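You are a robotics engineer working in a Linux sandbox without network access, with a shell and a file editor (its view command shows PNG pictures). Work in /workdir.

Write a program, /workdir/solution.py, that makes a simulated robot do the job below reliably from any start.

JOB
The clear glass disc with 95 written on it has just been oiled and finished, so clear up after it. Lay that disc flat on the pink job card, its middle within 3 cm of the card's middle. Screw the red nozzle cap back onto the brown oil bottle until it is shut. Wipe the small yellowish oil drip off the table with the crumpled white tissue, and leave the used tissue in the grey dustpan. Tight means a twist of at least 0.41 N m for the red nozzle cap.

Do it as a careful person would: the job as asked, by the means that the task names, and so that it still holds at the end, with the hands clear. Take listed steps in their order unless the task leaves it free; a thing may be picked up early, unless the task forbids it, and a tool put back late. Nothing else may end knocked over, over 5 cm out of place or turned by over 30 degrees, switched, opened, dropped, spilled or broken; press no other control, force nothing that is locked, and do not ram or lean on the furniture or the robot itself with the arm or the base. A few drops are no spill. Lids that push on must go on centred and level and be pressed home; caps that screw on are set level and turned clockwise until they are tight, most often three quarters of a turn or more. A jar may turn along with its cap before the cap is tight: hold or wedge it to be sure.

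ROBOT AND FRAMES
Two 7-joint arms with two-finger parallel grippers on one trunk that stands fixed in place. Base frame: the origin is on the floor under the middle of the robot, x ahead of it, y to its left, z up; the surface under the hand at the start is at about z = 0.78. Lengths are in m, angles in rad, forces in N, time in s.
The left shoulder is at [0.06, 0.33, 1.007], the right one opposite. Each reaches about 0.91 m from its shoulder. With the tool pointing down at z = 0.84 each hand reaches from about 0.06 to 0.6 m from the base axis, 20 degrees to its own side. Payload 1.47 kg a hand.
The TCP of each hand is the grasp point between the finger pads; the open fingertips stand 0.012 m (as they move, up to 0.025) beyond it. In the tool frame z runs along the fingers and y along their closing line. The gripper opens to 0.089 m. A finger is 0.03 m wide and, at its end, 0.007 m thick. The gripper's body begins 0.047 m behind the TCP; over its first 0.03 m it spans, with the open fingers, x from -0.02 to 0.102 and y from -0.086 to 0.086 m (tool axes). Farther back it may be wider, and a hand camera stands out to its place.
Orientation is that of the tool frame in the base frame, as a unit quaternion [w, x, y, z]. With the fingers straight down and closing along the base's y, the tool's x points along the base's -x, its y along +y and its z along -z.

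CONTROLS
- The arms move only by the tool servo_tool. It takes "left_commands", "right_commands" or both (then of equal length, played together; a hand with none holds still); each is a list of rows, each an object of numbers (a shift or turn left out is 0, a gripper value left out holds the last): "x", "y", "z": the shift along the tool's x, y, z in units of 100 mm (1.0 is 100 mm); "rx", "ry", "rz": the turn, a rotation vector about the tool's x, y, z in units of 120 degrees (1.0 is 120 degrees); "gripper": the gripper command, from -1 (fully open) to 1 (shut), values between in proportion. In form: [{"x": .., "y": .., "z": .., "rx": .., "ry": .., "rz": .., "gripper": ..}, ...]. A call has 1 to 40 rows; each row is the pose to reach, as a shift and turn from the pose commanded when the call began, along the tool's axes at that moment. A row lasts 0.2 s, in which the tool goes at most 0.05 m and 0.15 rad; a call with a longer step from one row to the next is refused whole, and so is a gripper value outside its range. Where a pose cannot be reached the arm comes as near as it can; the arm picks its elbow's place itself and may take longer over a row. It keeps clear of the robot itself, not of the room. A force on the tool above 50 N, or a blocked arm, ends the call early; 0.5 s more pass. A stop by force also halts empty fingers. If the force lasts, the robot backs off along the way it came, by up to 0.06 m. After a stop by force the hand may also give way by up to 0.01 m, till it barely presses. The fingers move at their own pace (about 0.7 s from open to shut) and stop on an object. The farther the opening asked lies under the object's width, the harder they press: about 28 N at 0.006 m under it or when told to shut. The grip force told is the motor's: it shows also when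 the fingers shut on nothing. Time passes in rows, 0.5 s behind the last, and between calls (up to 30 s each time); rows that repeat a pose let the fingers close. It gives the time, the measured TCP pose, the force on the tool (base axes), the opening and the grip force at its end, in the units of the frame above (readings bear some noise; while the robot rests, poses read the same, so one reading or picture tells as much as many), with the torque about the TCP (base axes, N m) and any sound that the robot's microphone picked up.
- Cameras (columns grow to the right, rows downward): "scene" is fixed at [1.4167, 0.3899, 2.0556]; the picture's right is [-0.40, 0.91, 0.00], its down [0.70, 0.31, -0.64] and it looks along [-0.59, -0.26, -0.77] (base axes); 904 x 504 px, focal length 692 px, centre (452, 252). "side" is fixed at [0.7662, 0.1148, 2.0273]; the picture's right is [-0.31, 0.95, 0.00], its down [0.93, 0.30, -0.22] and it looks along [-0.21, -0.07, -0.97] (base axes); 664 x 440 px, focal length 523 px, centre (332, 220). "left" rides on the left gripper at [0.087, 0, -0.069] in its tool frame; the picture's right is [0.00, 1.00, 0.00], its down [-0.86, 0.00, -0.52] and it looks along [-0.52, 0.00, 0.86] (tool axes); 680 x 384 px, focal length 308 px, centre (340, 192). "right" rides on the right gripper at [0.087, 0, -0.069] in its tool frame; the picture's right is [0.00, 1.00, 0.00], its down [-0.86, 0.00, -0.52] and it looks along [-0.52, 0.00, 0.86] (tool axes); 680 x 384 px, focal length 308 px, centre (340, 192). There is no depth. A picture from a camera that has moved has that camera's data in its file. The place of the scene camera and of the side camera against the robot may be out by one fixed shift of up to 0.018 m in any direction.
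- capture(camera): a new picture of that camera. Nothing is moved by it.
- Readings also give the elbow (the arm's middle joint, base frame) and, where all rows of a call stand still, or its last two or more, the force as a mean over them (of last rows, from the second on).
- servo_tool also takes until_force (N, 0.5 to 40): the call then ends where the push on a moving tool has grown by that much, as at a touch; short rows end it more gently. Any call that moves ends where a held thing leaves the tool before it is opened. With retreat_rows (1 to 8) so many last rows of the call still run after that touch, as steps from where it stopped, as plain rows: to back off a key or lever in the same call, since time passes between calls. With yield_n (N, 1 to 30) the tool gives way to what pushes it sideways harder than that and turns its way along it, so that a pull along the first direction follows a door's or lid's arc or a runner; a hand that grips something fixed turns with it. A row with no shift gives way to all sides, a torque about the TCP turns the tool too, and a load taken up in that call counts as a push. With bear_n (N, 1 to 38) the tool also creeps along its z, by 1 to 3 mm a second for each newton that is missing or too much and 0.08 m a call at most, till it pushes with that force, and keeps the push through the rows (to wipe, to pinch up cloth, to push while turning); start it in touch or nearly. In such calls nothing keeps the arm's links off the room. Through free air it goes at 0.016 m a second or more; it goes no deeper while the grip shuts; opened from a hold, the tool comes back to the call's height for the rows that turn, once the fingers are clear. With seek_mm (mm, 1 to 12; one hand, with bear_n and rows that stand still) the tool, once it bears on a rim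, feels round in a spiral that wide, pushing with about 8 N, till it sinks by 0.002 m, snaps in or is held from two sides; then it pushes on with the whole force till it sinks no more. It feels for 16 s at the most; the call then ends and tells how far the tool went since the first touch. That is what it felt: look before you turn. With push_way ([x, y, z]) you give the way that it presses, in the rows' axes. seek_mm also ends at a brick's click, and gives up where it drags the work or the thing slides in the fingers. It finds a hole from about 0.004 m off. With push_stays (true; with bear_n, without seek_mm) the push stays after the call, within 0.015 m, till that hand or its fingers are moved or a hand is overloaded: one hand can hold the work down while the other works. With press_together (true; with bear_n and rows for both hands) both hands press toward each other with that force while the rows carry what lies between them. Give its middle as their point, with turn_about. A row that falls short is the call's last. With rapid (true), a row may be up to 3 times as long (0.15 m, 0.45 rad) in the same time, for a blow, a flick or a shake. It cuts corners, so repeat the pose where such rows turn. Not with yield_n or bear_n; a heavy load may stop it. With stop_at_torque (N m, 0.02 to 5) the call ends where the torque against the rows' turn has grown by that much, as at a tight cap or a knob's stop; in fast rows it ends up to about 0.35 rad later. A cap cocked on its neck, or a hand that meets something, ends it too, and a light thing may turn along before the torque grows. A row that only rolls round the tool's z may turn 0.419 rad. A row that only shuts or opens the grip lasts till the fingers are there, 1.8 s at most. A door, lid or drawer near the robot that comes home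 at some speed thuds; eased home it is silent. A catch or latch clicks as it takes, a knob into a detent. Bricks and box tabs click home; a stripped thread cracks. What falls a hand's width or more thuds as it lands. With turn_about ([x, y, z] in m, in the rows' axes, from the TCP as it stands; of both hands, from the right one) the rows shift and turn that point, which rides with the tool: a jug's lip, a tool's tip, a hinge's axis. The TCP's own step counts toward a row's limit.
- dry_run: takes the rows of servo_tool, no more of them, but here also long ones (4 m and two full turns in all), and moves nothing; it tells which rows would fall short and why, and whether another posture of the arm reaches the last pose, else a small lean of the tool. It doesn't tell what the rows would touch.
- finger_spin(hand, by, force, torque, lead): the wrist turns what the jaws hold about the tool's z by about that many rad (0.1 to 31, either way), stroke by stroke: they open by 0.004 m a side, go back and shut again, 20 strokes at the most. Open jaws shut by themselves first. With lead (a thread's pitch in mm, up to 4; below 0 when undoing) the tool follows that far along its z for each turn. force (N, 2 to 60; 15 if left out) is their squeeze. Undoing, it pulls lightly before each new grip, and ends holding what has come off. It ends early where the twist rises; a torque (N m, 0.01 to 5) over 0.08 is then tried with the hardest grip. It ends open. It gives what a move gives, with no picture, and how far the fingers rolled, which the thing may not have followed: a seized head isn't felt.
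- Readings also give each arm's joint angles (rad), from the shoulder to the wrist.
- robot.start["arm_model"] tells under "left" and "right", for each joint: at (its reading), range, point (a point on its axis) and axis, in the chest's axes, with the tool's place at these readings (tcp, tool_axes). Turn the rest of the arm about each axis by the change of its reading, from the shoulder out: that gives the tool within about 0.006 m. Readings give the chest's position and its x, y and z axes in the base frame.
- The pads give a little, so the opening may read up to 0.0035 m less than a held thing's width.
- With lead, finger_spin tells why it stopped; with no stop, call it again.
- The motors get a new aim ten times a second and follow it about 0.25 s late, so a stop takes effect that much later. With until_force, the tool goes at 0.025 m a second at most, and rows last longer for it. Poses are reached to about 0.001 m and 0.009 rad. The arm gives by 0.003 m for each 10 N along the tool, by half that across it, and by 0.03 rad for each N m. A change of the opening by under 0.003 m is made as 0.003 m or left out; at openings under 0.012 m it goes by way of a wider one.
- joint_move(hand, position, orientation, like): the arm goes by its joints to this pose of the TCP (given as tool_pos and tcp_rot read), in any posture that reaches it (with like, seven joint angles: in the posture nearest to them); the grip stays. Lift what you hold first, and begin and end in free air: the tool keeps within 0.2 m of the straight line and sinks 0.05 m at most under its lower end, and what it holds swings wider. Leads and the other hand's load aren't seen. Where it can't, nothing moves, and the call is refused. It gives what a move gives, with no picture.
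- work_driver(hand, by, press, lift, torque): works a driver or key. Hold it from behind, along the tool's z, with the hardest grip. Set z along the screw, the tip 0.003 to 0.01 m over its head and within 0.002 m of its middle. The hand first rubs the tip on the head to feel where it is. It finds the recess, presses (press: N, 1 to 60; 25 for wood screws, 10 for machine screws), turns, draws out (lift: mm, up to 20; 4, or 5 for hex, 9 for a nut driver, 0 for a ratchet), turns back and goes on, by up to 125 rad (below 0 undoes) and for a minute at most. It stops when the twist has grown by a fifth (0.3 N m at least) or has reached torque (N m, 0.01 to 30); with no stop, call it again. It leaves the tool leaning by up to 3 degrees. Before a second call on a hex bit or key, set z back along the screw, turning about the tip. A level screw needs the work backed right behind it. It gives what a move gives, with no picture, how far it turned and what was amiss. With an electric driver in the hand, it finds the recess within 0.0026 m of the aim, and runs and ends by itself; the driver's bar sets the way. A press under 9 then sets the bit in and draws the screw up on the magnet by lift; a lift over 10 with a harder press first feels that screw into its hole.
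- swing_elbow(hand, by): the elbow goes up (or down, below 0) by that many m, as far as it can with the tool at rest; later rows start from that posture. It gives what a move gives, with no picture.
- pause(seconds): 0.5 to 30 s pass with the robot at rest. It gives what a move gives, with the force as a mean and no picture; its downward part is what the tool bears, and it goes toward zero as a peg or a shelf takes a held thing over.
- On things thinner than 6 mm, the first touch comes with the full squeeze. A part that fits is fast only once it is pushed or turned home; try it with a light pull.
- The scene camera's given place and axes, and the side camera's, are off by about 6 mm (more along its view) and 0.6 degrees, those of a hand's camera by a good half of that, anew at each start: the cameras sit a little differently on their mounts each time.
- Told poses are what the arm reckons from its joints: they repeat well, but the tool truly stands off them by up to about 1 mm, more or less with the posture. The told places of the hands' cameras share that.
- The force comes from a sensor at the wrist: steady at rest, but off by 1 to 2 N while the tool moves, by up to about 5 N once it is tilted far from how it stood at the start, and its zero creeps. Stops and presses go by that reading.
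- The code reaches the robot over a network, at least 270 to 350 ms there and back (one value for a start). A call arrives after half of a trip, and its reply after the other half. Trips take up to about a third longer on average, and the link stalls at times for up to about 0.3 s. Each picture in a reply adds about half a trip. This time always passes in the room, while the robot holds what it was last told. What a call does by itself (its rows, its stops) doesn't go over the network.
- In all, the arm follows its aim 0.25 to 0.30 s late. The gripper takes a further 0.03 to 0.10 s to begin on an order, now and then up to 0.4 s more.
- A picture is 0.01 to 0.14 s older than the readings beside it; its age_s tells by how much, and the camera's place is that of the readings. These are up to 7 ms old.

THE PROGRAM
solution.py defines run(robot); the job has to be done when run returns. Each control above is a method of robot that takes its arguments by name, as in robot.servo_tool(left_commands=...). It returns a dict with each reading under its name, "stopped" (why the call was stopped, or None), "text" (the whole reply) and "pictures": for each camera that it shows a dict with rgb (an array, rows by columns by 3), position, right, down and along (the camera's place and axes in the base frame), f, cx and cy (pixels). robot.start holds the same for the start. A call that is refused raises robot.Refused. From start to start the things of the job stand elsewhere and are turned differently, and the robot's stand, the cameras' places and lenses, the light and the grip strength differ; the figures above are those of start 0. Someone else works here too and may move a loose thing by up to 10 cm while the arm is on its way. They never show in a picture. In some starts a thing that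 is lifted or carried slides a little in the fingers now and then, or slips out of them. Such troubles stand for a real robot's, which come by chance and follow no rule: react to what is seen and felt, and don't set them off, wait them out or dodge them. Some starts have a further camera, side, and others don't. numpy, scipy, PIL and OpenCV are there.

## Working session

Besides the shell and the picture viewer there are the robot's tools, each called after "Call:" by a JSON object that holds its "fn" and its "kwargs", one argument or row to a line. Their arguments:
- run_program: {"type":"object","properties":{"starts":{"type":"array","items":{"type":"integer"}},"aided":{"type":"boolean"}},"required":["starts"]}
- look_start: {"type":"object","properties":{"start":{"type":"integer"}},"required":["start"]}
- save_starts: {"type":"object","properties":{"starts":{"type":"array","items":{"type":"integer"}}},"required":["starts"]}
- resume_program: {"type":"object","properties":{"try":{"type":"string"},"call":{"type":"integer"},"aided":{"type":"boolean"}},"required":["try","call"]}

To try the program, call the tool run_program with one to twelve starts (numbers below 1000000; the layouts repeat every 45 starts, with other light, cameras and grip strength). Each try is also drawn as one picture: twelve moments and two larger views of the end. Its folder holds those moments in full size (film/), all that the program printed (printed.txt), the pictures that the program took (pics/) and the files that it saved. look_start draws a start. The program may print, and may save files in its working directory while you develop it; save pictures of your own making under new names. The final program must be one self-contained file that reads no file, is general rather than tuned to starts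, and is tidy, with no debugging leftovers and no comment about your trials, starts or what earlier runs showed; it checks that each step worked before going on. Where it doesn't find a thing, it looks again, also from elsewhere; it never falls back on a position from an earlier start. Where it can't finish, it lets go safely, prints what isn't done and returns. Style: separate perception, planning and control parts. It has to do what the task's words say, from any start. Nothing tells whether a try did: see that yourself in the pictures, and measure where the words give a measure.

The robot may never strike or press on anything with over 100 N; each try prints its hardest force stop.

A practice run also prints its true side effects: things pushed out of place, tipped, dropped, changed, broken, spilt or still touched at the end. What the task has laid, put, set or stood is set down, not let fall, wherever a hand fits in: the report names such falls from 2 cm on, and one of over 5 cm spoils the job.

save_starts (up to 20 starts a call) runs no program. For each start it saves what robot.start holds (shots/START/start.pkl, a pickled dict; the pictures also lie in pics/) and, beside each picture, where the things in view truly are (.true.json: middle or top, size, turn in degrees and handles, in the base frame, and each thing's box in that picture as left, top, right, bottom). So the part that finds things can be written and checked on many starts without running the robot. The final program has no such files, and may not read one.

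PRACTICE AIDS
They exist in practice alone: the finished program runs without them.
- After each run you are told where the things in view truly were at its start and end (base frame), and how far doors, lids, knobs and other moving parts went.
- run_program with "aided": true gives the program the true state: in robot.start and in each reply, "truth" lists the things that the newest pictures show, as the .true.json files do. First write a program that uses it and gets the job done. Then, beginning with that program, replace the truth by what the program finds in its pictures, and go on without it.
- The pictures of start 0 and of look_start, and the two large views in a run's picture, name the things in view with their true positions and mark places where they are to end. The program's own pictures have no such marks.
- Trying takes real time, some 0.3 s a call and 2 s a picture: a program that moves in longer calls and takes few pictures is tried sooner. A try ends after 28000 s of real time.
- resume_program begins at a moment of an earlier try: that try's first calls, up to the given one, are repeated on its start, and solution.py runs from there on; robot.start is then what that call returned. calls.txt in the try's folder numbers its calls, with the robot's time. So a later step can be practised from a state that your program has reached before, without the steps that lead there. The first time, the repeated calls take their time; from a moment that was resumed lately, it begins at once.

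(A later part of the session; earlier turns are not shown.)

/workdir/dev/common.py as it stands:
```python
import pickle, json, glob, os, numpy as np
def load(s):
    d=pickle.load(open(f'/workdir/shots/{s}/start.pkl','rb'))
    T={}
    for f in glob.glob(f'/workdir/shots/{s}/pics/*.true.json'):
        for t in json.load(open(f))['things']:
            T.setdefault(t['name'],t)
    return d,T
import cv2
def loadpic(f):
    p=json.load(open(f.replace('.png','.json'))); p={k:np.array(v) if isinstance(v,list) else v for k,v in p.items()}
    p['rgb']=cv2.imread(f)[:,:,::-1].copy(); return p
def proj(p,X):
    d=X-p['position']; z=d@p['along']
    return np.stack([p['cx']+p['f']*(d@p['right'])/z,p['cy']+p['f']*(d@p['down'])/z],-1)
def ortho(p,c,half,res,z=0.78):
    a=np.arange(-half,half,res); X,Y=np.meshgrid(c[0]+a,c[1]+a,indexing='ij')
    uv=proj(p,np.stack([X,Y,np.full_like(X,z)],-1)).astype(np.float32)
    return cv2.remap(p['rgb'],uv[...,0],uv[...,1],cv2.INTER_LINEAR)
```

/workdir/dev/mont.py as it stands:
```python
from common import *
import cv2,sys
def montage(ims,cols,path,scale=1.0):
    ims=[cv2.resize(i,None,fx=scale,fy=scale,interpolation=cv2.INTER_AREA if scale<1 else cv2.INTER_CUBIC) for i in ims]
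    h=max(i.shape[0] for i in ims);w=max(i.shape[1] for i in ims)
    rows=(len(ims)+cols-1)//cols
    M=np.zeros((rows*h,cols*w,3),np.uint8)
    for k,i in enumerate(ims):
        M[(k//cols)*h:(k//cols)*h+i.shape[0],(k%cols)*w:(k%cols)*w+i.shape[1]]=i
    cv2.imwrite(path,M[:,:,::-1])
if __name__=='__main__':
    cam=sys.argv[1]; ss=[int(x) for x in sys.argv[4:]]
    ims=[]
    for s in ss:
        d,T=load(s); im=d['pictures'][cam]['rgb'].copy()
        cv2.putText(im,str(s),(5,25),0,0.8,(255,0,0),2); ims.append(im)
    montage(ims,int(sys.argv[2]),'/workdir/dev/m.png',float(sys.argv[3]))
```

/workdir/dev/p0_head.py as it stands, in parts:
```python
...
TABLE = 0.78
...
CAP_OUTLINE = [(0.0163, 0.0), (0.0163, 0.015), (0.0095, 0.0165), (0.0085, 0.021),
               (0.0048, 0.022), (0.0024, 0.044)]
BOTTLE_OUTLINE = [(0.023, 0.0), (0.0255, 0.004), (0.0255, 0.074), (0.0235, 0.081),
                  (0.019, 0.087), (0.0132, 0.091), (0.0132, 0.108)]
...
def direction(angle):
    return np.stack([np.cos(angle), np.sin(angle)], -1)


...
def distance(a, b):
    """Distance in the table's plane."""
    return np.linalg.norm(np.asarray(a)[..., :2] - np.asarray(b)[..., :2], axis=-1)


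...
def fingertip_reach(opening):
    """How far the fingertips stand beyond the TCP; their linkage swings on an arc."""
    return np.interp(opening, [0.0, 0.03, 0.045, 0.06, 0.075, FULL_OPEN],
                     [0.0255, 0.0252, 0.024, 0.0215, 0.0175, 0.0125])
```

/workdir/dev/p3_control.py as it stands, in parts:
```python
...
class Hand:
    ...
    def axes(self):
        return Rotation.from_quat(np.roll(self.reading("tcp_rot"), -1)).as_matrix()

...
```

```bash
cd /workdir/dev && cat > logs.py <<'EOF'
import pickle,glob,numpy as np
def logs(pattern='016'):
    for d in sorted(glob.glob(f'/workdir/runs/{pattern}_start*')):
        yield int(d.split('start')[-1]), pickle.load(open(d+'/log.pkl','rb'))
EOF
python3 - <<'EOF'
from logs import *
from mont import montage
import cv2
for s,L in logs():
    if s==16:
        ims=[]
        for e in L:
            im=e['pic']['rgb'].copy(); cv2.putText(im,e['side']+' '+e['tag'],(5,25),0,0.8,(255,0,0),2); ims.append(im)
        montage(ims,3,'m.png',0.8)
        for t in L[0]['truth']: print(t)
        print(L[0]['pic'].keys())
EOF
```

```text
{'name': 'seamed glass disc', 'centre': [0.409, 0.055, 0.782], 'size': [0.095, 0.095, 0.005], 'yaw': 58.0, 'tilt': 0, 'foot_top_z': [0.78, 0.785]}
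{'name': 'job card', 'centre': [0.325, 0.336, 0.781], 'size': [0.127, 0.076, 0.002], 'yaw': -172.0, 'tilt': 0, 'foot_top_z': [0.78, 0.782]}
{'name': 'oil bottle', 'centre': [0.554, 0.237, 0.834], 'size': [0.051, 0.051, 0.108], 'yaw': 134.0, 'tilt': 0, 'foot_top_z': [0.78, 0.888]}
{'name': 'crumpled tissue', 'centre': [0.484, -0.25, 0.796], 'corners': [[0.508, -0.236, 0.791], [0.455, -0.225, 0.78], [0.454, -0.273, 0.799], [0.506, -0.27, 0.78]], 'top_z': 0.812, 'own_corners': [[0.455, -0.225, 0.78], [0.461, -0.279, 0.792], [0.506, -0.27, 0.78], [0.51, -0.24, 0.79]], 'lies_open': 0.26}
{'name': 'dustpan', 'top': [0.827, -0.171, 0.785], 'size': [0.143, 0.202], 'yaw': -113.0}
{'name': 'curled sandpaper', 'centre': [0.571, -0.082, 0.801], 'corners': [[0.622, -0.085, 0.791], [0.547, -0.038, 0.791], [0.517, -0.085, 0.796], [0.593, -0.131, 0.796]], 'top_z': 0.83, 'own_corners': [[0.608, -0.107, 0.83], [0.533, -0.06, 0.83], [0.542, -0.044, 0.81], [0.618, -0.09, 0.809]], 'lies_open': 0.36}
{'name': 'red nozzle cap', 'centre': [0.49, 0.34, 0.802], 'size': [0.033, 0.033, 0.044], 'yaw': -90.0, 'tilt': 0, 'foot_top_z': [0.78, 0.824]}
dict_keys(['position', 'right', 'down', 'along', 'f', 'cx', 'cy', 'age_s', 'rgb'])
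```

View /workdir/dev/m.png

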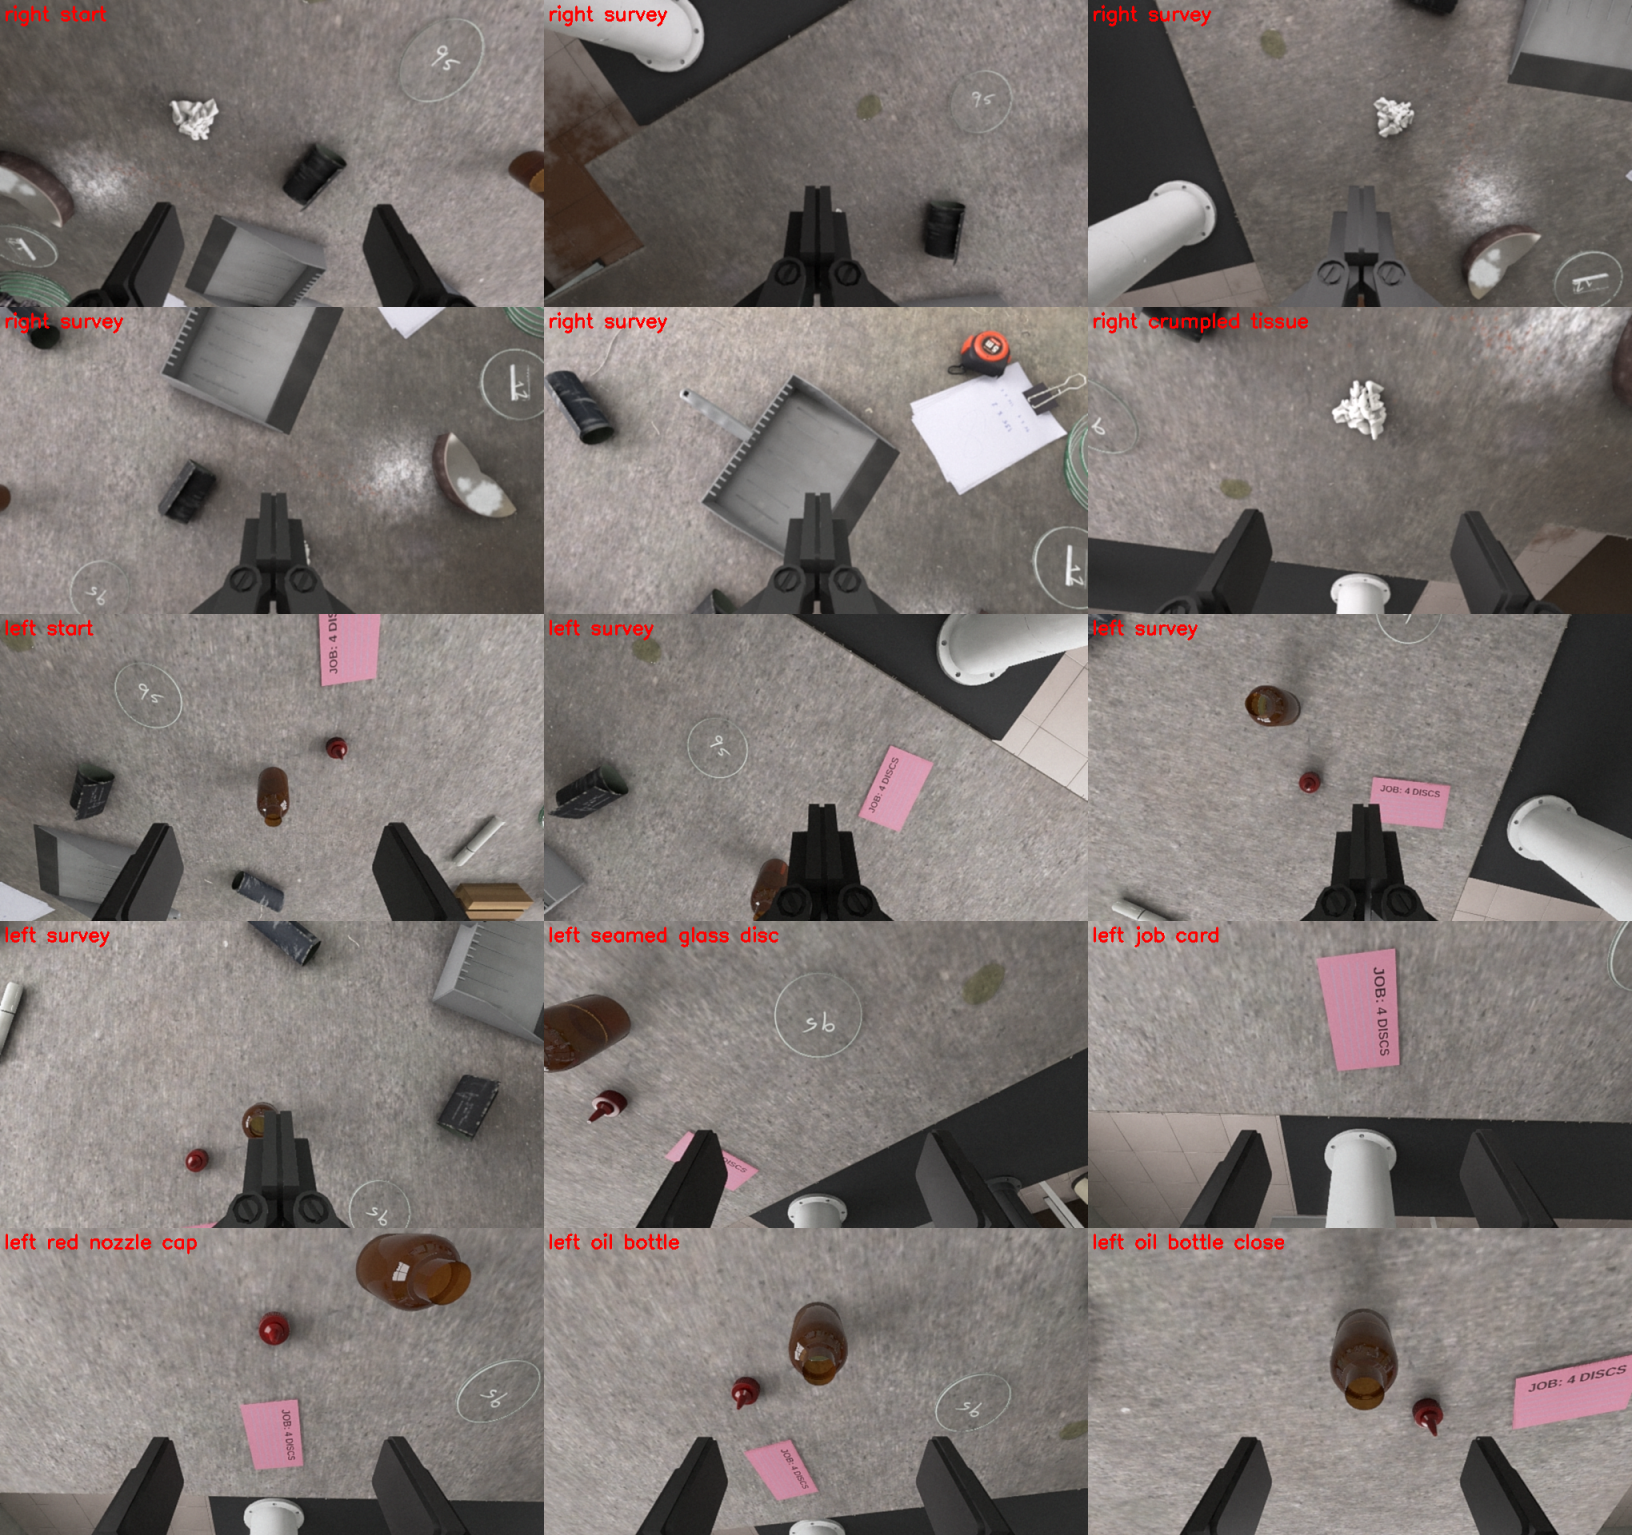

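```bash
cd /workdir/dev && cat > p1a.py <<'EOF'

# ======================================================================================
# Perception
# ======================================================================================

WORK_AREA = np.array([[0.12, -0.62], [1.16, 0.70]])     # the part of the table in reach


class Grid:
    """Square cells over a rectangle of the table; rows run along x."""

    def __init__(self, corners, cell):
        self.origin, self.cell = np.array(corners[0]), cell
        ticks = [np.arange(low, high, cell) for low, high in np.transpose(corners)]
        self.xy = np.stack(np.meshgrid(*ticks, indexing="ij"), -1)

    @classmethod
    def around(cls, xy, reach, cell):
        return cls([np.subtract(xy[:2], reach), np.add(xy[:2], reach)], cell)

    def place(self, index):
        return self.origin + np.asarray(index) * self.cell


def at_height(xy, height):
    xy = np.asarray(xy)
    return np.stack(np.broadcast_arrays(xy[..., 0], xy[..., 1], TABLE + height), -1)


class Camera:
    """A pinhole camera in the base frame."""

    def __init__(self, position, axes, focal, centre):
        self.position, self.axes, self.focal, self.centre = position, axes, focal, centre

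    def remounted(self, error):
        """The camera shifted and turned along its own axes."""
        return Camera(self.position + self.axes @ error[:3],
                      self.axes @ Rotation.from_rotvec(error[3:]).as_matrix(),
                      self.focal, self.centre)

    def project(self, points):
        seen = (points - self.position) @ self.axes
        return self.centre + self.focal * seen[..., :2] / np.maximum(seen[..., 2:], 1e-3)

    def cast(self, pixels, height=0.0):
        """Where the pixels' rays meet a level plane at that height over the table."""
        slope = (np.asarray(pixels) - self.centre) / self.focal
        rays = slope @ self.axes[:, :2].T + self.axes[:, 2]
        length = (TABLE + height - self.position[2]) / np.minimum(rays[..., 2], -0.02)
        return self.position[:2] + length[..., None] * rays[..., :2]


class View:
    """A picture with its camera.  Colours are given as multiples of the table's."""

    def __init__(self, picture, mount_error=np.zeros(6), hidden=()):
        self.told = Camera(np.array(picture["position"], float),
                           np.transpose([picture[axis] for axis in ("right", "down", "along")]),
                           picture["f"], np.array([picture["cx"], picture["cy"]]) - 0.5)
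        self.camera = self.told.remounted(mount_error)
        rgb = np.asarray(picture["rgb"], np.float32)
        self.pixels = np.dstack(np.indices(rgb.shape[:2])[::-1])
        blocked = np.zeros(rgb.shape[:2], np.uint8)
        for corners in hidden:
            outline = np.clip(self.camera.project(corners), -3000, 3000).astype(np.int32)
            cv2.fillConvexPoly(blocked, cv2.convexHull(outline), 1)
        self.clear = blocked == 0
        ground = self.camera.cast(self.pixels)
        table = self.clear & (ground > WORK_AREA[0] + [0.12, 0.0]).all(2) & (ground < WORK_AREA[1]).all(2)
        table &= (np.ptp(rgb, axis=2) < 0.25 * rgb.max(2)) & (rgb.max(2) > 55)
        self.rgb = (rgb + 4) / (np.median(rgb[table] if table.sum() > 500 else rgb.reshape(-1, 3), 0) + 4)

    def sample(self, layer, points):
        """A layer of the picture at a 2-D array of points, and which of them are seen."""
        pixels = self.camera.project(points).astype(np.float32)
        seen = cv2.remap(self.clear.astype(np.float32), pixels, None, cv2.INTER_LINEAR) > 0.99
        return cv2.remap(layer, pixels, None, cv2.INTER_LINEAR, borderMode=cv2.BORDER_REPLICATE), seen

    @property
    def grey(self):
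        return self.rgb.mean(2)


def blurred(image, sigma):
    return cv2.GaussianBlur(image, (0, 0), sigma)


def texture_matches(one, other, grid, half=14, search=10):
    """Pairs of pixels that show the same spot of the table's grain in two views."""
    grains, both = [], True
    for view in (one, other):
        grey, seen = view.sample(view.grey, at_height(grid.xy, 0.0))
        grains.append(np.clip(blurred(grey, 0.9) - blurred(grey, 4.0), -0.15, 0.15))
        both = both & seen & (distance(grid.xy, view.camera.position) < 0.45)
    reach = half + search
    usable = cv2.erode(both.astype(np.uint8), np.ones((2 * reach + 1,) * 2), borderValue=0)
    pairs = []
    for i, j in np.argwhere(usable[::half, ::half]) * half:
        fit = cv2.matchTemplate(grains[1][i - reach:i + reach + 1, j - reach:j + reach + 1],
                                grains[0][i - half:i + half + 1, j - half:j + half + 1],
                                cv2.TM_CCOEFF_NORMED)
        a, b = np.unravel_index(fit.argmax(), fit.shape)
        if fit[a, b] > 0.45 and 0 < min(a, b) and max(a, b) < 2 * search:
            lines = np.array([fit[a - 1:a + 2, b], fit[a, b - 1:b + 2]])
            shift = [a, b] + 0.5 * (lines @ [1, 0, -1]) / (lines @ [1, -2, 1] - 1e-9) - search
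            pairs.append([one.camera.project(at_height(grid.place([i, j]), 0.0)),
                          other.camera.project(at_height(grid.place([i, j] + shift), 0.0))])
    return np.reshape(pairs, (-1, 2, 2))


def find_mount_error(views):
    """How a hand's camera really sits: so that its views of the table agree."""
    grid = Grid(WORK_AREA + [[0.10, 0.0], [0.0, 0.0]], 0.0015)
    matches = [(one.told, other.told, texture_matches(one, other, grid))
               for one, other in combinations(views, 2)]
    usual = np.array([0.004] * 3 + [0.006] * 3)

    def misfit(error):
        gaps = [one.remounted(error * usual).cast(pairs[:, 0])
                - other.remounted(error * usual).cast(pairs[:, 1]) for one, other, pairs in matches]
        return np.concatenate([np.concatenate(gaps).ravel() / 0.0007, error])

    error = least_squares(misfit, np.zeros(6), loss="soft_l1").x
    r=least_squares(misfit, error, loss="cauchy")
    print('n',[len(m[2]) for m in matches],'med',np.median(np.abs(r.fun))*0.7)
    return r.x * usual


def finger_blocks(opening):
    """Corners, in tool axes, of convex blocks that cover the fingers and their linkage."""
    gap, tip = opening / 2, fingertip_reach(opening)
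    slices = [(0.019, gap - 0.003, gap + 0.011, tip + 0.004),
              (0.021, gap - 0.003, gap + 0.022, tip - 0.045),
              (0.024, gap - 0.012, gap + 0.050, tip - 0.070)]
    return [np.array([(x * width, side * y, z) for width, *span, z in slices[i:i + 2]
                      for y in span for x in (-1, 1)]) for side in (-1, 1) for i in (0, 1)]
EOF
cat > ev.py <<'EOF'
import sys,time,pickle
from logs import logs
from mont import montage
exec(open('p0_head.py').read())
for f in ['p1a.py','p1b.py']:
    try: src=open(f).read()
    except FileNotFoundError: continue
    exec(compile(src,f,'exec'))
def mk(e,err=np.zeros(6)):
    return View(e['pic'],err,[e['pos']+b@e['axes'].T for b in finger_blocks(e['opening'])])
def show(v):
    im=np.clip(v.rgb*120,0,255).astype(np.uint8); im[~v.clear,2]=200; return im
EOF
python3 - <<'EOF'
exec(open('ev.py').read())
E={}; ims=[]
for s,L in logs():
    for side in ('left','right'):
        t=time.time()
        V=[mk(e) for e in L if e['side']==side and e['tag'] in('start','survey')]
        e1=find_mount_error(V); t=time.time()-t
        V=[mk(e) for e in L if e['side']==side and 'close' not in e['tag']]
        e2=find_mount_error(V)
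        print(s,side,np.round(e1*1000,1),np.round(e2*1000,1),round(t,1))
        E[s,side]=e1
    ims+=[show(mk(e,E[s,'left'])) for e in L if e['side']=='left'][:2]
pickle.dump(E,open('E.pkl','wb'))
montage(ims,4,'m.png',0.55)
EOF
```

```text
n [251, 157, 110, 57, 92, 170] med 0.11005577132708332
n [251, 157, 110, 148, 55, 183, 110, 57, 92, 101, 101, 65, 70, 170, 76, 42, 94, 88, 3, 0, 44, 1, 56, 99, 60, 41, 28, 74] med 0.16166743824987118
1 left [-1.7 -1.1  2.   4.   0.2  1. ] [-1.6 -1.4  1.9  3.3 -0.1  1.3] 2.1
n [212, 127, 130, 0, 58, 87, 3, 165, 19, 152] med 0.1852533918942495
n [212, 127, 130, 0, 146, 58, 87, 3, 76, 165, 19, 88, 152, 42, 0] med 0.18334702029981773
1 right [ 2.3 -2.3  3.4  5.9  2.4 -1. ] [ 2.  -2.7  3.4  5.1  3.  -0.9] 2.3
n [153, 163, 156, 56, 96, 179] med 0.1566746919827444
n [153, 163, 156, 120, 42, 188, 184, 56, 96, 107, 119, 61, 95, 179, 97, 59, 80, 128, 1, 0, 49, 84, 42, 71, 68, 48, 50, 124] med 0.2893219654627188
16 left [-2.9 -3.1  3.9 -1.2 -0.8  0.9] [-2.6 -3.6  3.6 -2.3 -1.3  1.5] 1.6
n [140, 135, 147, 5, 59, 84, 3, 162, 15, 165] med 0.22751522426017742
n [140, 135, 147, 5, 134, 59, 84, 3, 91, 162, 15, 107, 165, 38, 0] med 0.24243990603295404
16 right [-0.2 -2.  -4.4  1.3 -6.4 -7.6] [-0.2 -1.5 -4.5  2.1 -6.3 -7.6] 2.4
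n [213, 139, 139, 56, 100, 178] med 0.0861418530369029
n [213, 139, 139, 44, 94, 174, 83, 56, 100, 37, 99, 72, 64, 178, 30, 55, 99, 77, 0, 0, 47, 0, 20, 32, 49, 73, 22, 71] med 0.12972707061709166
26 left [ 3.5  1.3  1.  -3.   4.3 -3.3] [ 3.4  0.9  1.2 -3.6  4.5 -3.3] 1.8
n [208, 118, 129, 6, 61, 99, 5, 170, 12, 163] med 0.1030838316922883
n [208, 118, 129, 6, 160, 61, 99, 5, 82, 170, 12, 96, 163, 41, 0] med 0.16216523872178423
26 right [ 3.1  1.9  4.1 -1.8  3.   5.3] [ 3.1  2.5  4.1 -0.7  2.8  4.9] 2.3
n [171, 174, 153, 64, 102, 165] med 0.1275040318911569
n [171, 174, 153, 72, 17, 207, 187, 64, 102, 57, 95, 85, 88, 165, 77, 39, 101, 140, 0, 0, 44, 116, 20, 55, 39, 40, 21, 102] med 0.25366645081778544
32 left [-2.4 -1.  -6.5 -3.6  1.9 -3.4] [-1.7 -0.9 -6.6 -3.6  0.9 -2.8] 2.0
n [195, 105, 119, 15, 57, 94, 2, 178, 17, 185] med 0.2373966095203239
n [195, 105, 119, 15, 133, 57, 94, 2, 75, 178, 17, 93, 185, 43, 0] med 0.2656086263932641
32 right [-0.8 -1.8 -4.3 -7.5 -4.6 -6.9] [-0.6 -0.5 -4.4 -4.8 -5.1 -7.3] 2.8
n [165, 176, 141, 59, 99, 177] med 0.13681832138634498
n [165, 176, 141, 35, 61, 193, 99, 59, 99, 59, 73, 69, 110, 177, 27, 20, 84, 62, 0, 0, 45, 1, 42, 18, 49, 52, 71, 63] med 0.24127383583982806
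35 left [ 0.3  0.4 -2.3  6.9  1.6  5.1] [ 0.1 -0.  -2.2  6.1  1.8  4.5] 1.4
n [149, 88, 187, 46, 57, 100, 5, 168, 16, 199] med 0.13945985285332418
n [149, 88, 187, 46, 75, 57, 100, 5, 81, 168, 16, 97, 199, 40, 0] med 0.17845569676996906
35 right [-2.1  1.1 -1.9  0.3  4.2  2.5] [-1.9  1.4 -1.9  0.9  3.9  2.6] 2.1
n [152, 159, 172, 56, 90, 169] med 0.12475111312795774
n [152, 159, 172, 87, 50, 199, 162, 56, 90, 78, 88, 78, 41, 169, 87, 63, 127, 167, 0, 0, 73, 151, 57, 58, 52, 66, 16, 78] med 0.1384814690075786
8 left [-1.5 -0.5  2.5 -5.7 -1.3  6.9] [-1.6 -0.5  2.7 -5.5 -1.3  6.4] 1.8
n [156, 148, 192, 5, 58, 95, 3, 170, 17, 170] med 0.24564883498481846
n [156, 148, 192, 5, 166, 58, 95, 3, 69, 170, 17, 115, 170, 65, 0] med 0.23605875375307117
8 right [ 1.9  0.2 -8.   2.4  3.6 -7. ] [ 2.1  0.3 -8.1  2.6  3.3 -7. ] 2.9
```

View /workdir/dev/m.png

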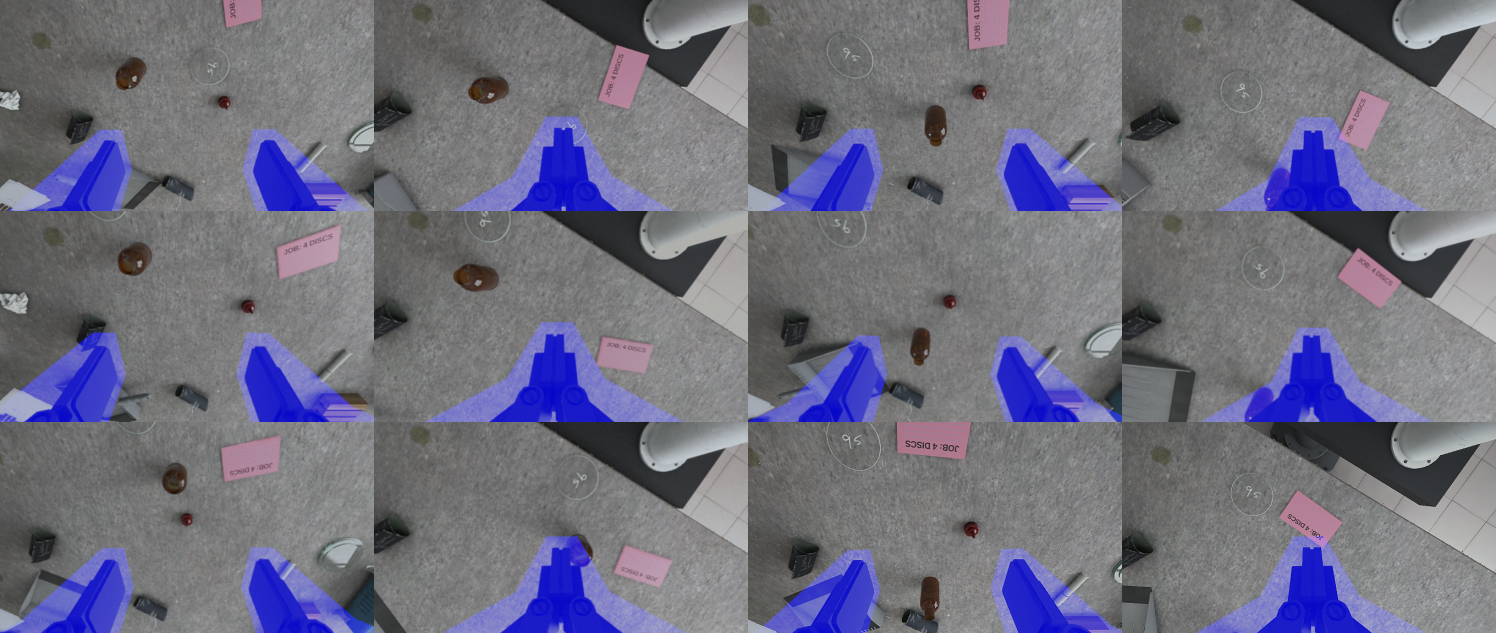

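```bash
cd /workdir/dev && cat >> ev.py <<'EOF'
def allviews(pattern='016'):
    E=pickle.load(open('E.pkl','rb'))
    for s,L in logs(pattern):
        T={}
        for e in L:
            for t in e['truth']: T[t['name']]=t
        for k,e in enumerate(L):
            yield s,k,e,mk(e,E[s,e['side']]),T
def crop(v,p,h=60,z=3):
    c=v.camera.project(np.array(p)); M=np.array([[z,0,z*(h-c[0])],[0,z,z*(h-c[1])]],float)
    return cv2.warpAffine(np.clip(v.rgb*120,0,255).astype(np.uint8),M,(2*h*z,2*h*z),flags=cv2.INTER_CUBIC),M
def draw_outline(im,M,v,xy,outline,foot=0):
    a=np.linspace(0,2*np.pi,40)
    m=np.zeros(im.shape[:2],np.uint8)
    rings=[v.camera.project(at_height(np.array(xy[:2])+r*direction(a),h+foot))@M[:,:2].T+M[:,2] for r,h in outline]
    for p,q in zip(rings[:-1],rings[1:]):
        cv2.fillConvexPoly(m,cv2.convexHull(np.round(np.vstack([p,q])).astype(np.int32)),1)
    cs,_=cv2.findContours(m,cv2.RETR_EXTERNAL,cv2.CHAIN_APPROX_NONE)
    cv2.drawContours(im,cs,-1,(0,255,0),1)
EOF
python3 - <<'EOF'
exec(open('ev.py').read())
ims=[]
for s,k,e,v,T in allviews():
    for n,o,h,z in (('red nozzle cap',CAP_OUTLINE,45,3),('oil bottle',BOTTLE_OUTLINE,68,2)):
        if e['tag']==n+' close' or (e['tag']==n and n[0]=='r' and s in(1,16,8)):
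            im,M=crop(v,T[n]['centre'],h,z); draw_outline(im,M,v,T[n]['centre'],o); ims.append(im)
montage(ims,5,'m.png',1)
EOF
```

```text
(no output)
```

View /workdir/dev/m.png

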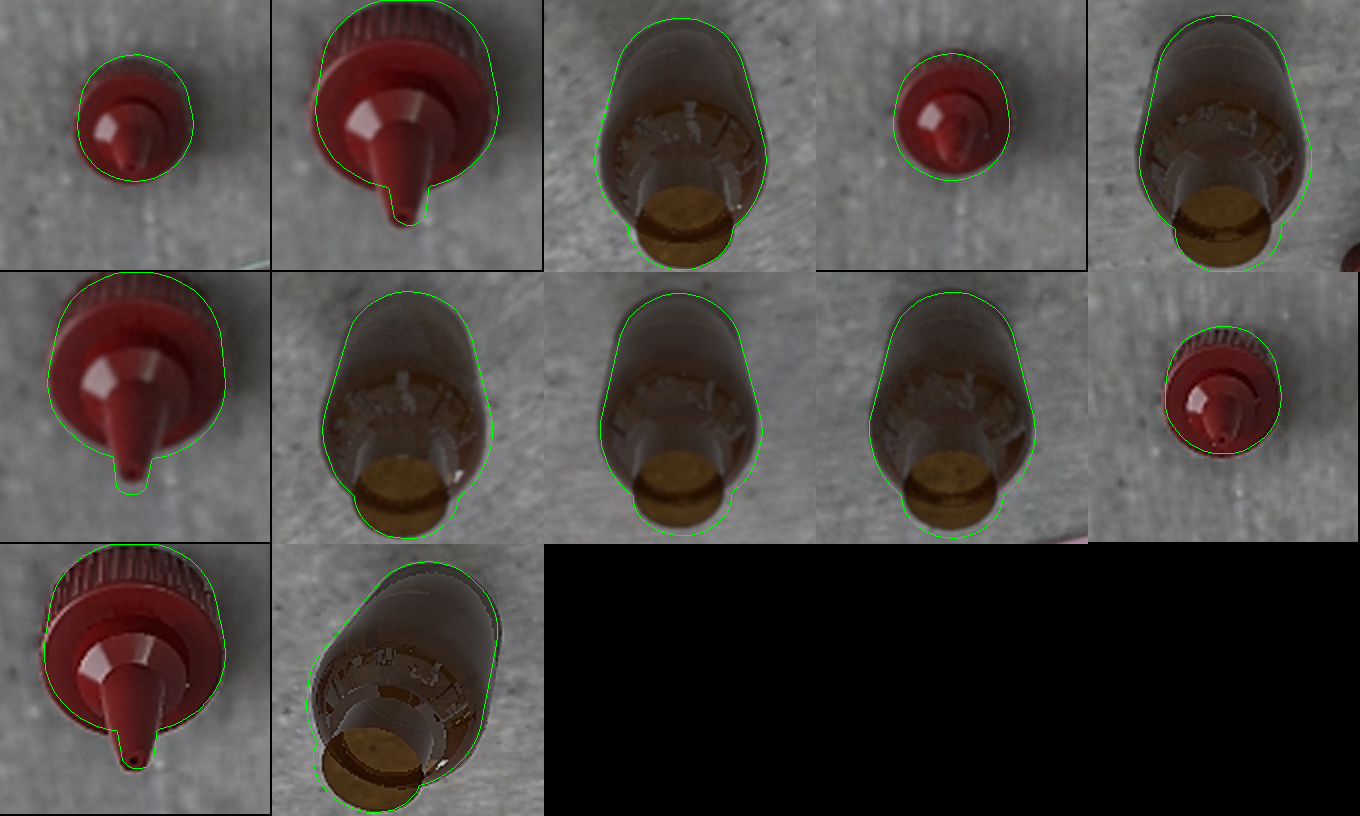

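```bash
cd /workdir/dev && python3 - <<'EOF'
exec(open('ev.py').read())
ims=[]
for s,k,e,v,T in allviews():
    if e['side']=='right' and k in(3,4) or (e['side']=='left' and k==9):
        g=Grid.around(T['dustpan']['top'],0.2,0.002)
        im,seen=v.sample(v.rgb,at_height(g.xy,0.003))
        im=np.clip(im*120,0,255).astype(np.uint8); im[~seen,2]=200; ims.append(im)
montage(ims,6,'m.png',1.2)
EOF
```

```text
Traceback (most recent call last):
  File "<stdin>", line 5, in <module>
KeyError: 'top'
```

View /workdir/dev/m.png

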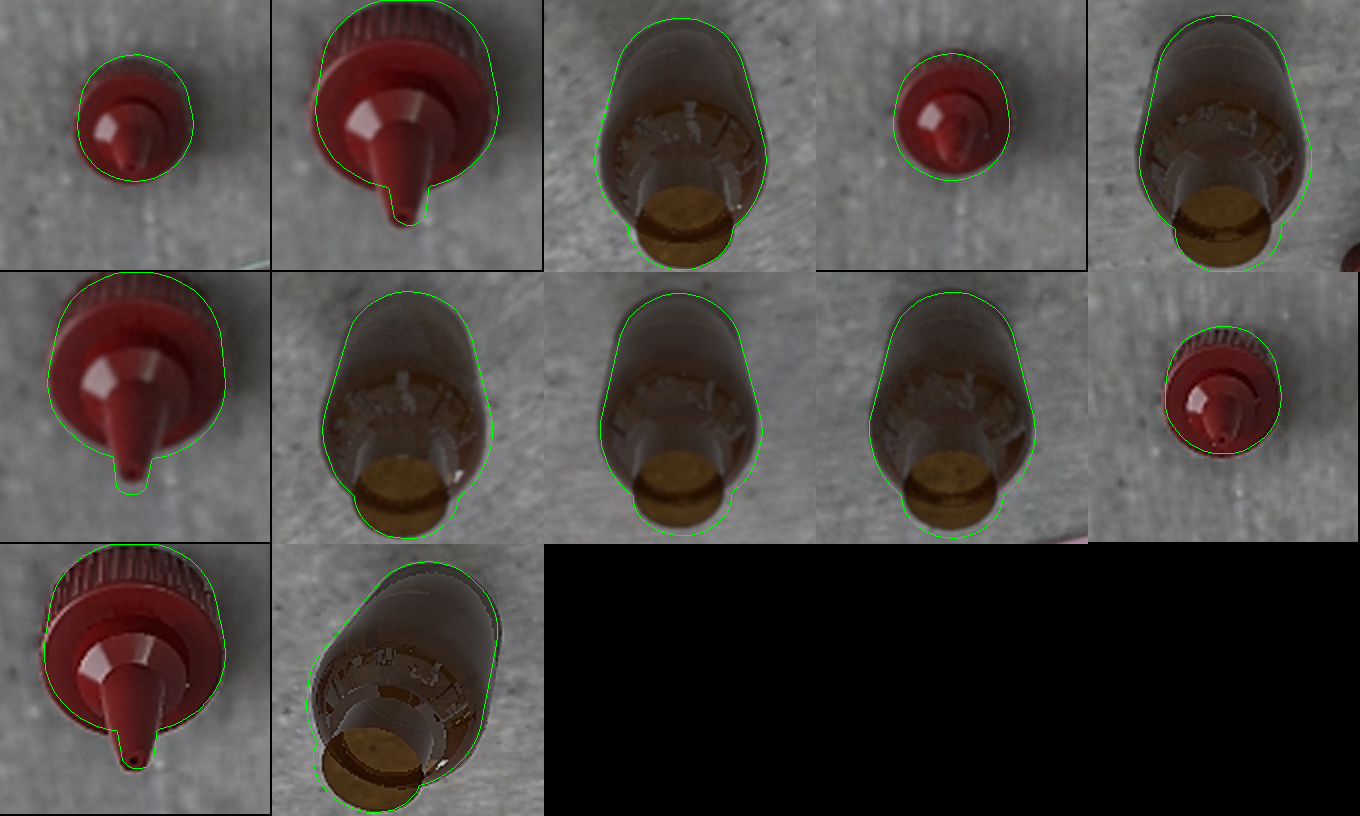

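```bash
cd /workdir/dev && python3 - <<'EOF'
import re
s=open('ev.py').read()
s=s.replace("for t in e['truth']: T[t['name']]=t","for t in e['truth']: T[t['name']]={**T.get(t['name'],{}),**t}")
open('ev.py','w').write(s)
s=open('common.py').read()
s=s.replace("T.setdefault(t['name'],t)","T[t['name']]={**t,**T.get(t['name'],{})}")
open('common.py','w').write(s)
exec(open('ev.py').read())
ims=[]
from common import load
for s,k,e,v,T in allviews():
    if k==0: print(T['dustpan'], load(s)[1]['dustpan'])
    if e['side']=='right' and k in(3,4) or (e['side']=='left' and k==9):
        g=Grid.around(T['dustpan'].get('top',T['dustpan'].get('centre')),0.2,0.002)
        im,seen=v.sample(v.rgb,at_height(g.xy,0.003))
        im=np.clip(im*120,0,255).astype(np.uint8); im[~seen,2]=200; ims.append(im)
montage(ims,6,'m.png',1.2)
EOF
```

```text
{'name': 'dustpan', 'top': [0.87, -0.09, 0.786], 'size': [0.143, 0.202], 'yaw': 53.0, 'centre': [0.847, -0.121, 0.812], 'tilt': 0, 'foot_top_z': [0.779, 0.845], 'handles': [[0.777, -0.216, 0.828]]} {'name': 'dustpan', 'top': [0.87, -0.09, 0.786], 'size': [0.143, 0.202], 'yaw': 53.0}
{'name': 'dustpan', 'top': [0.827, -0.171, 0.785], 'size': [0.143, 0.202], 'yaw': -113.0, 'centre': [0.842, -0.136, 0.812], 'tilt': 0, 'foot_top_z': [0.78, 0.844], 'handles': [[0.888, -0.027, 0.829]]} {'name': 'dustpan', 'top': [0.827, -0.171, 0.785], 'size': [0.143, 0.202], 'yaw': -113.0}
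{'name': 'dustpan', 'top': [0.88, -0.176, 0.785], 'size': [0.143, 0.202], 'yaw': -67.0, 'centre': [0.865, -0.141, 0.812], 'tilt': 0, 'foot_top_z': [0.78, 0.844], 'handles': [[0.819, -0.032, 0.829]]} {'name': 'dustpan', 'top': [0.88, -0.176, 0.785], 'size': [0.143, 0.202], 'yaw': -67.0}
{'name': 'dustpan', 'top': [0.777, -0.069, 0.786], 'size': [0.343, 0.245, 0.064], 'yaw': 104.0, 'centre': [0.786, -0.107, 0.812], 'tilt': 0, 'foot_top_z': [0.779, 0.845], 'handles': [[0.814, -0.222, 0.828]]} {'name': 'dustpan', 'top': [0.777, -0.069, 0.786], 'size': [0.143, 0.202], 'yaw': 104.0}
{'name': 'dustpan', 'top': [0.856, -0.171, 0.785], 'size': [0.143, 0.202], 'yaw': 145.0, 'centre': [0.887, -0.192, 0.812], 'tilt': 0, 'foot_top_z': [0.78, 0.844], 'handles': [[0.985, -0.26, 0.829]]} {'name': 'dustpan', 'top': [0.856, -0.171, 0.785], 'size': [0.143, 0.202], 'yaw': 145.0}
{'name': 'dustpan', 'top': [0.867, -0.115, 0.785], 'size': [0.343, 0.245, 0.064], 'yaw': -154.0, 'centre': [0.901, -0.099, 0.812], 'tilt': 0, 'foot_top_z': [0.78, 0.844], 'handles': [[1.008, -0.047, 0.829]]} {'name': 'dustpan', 'top': [0.867, -0.115, 0.785], 'size': [0.143, 0.202], 'yaw': -154.0}
```

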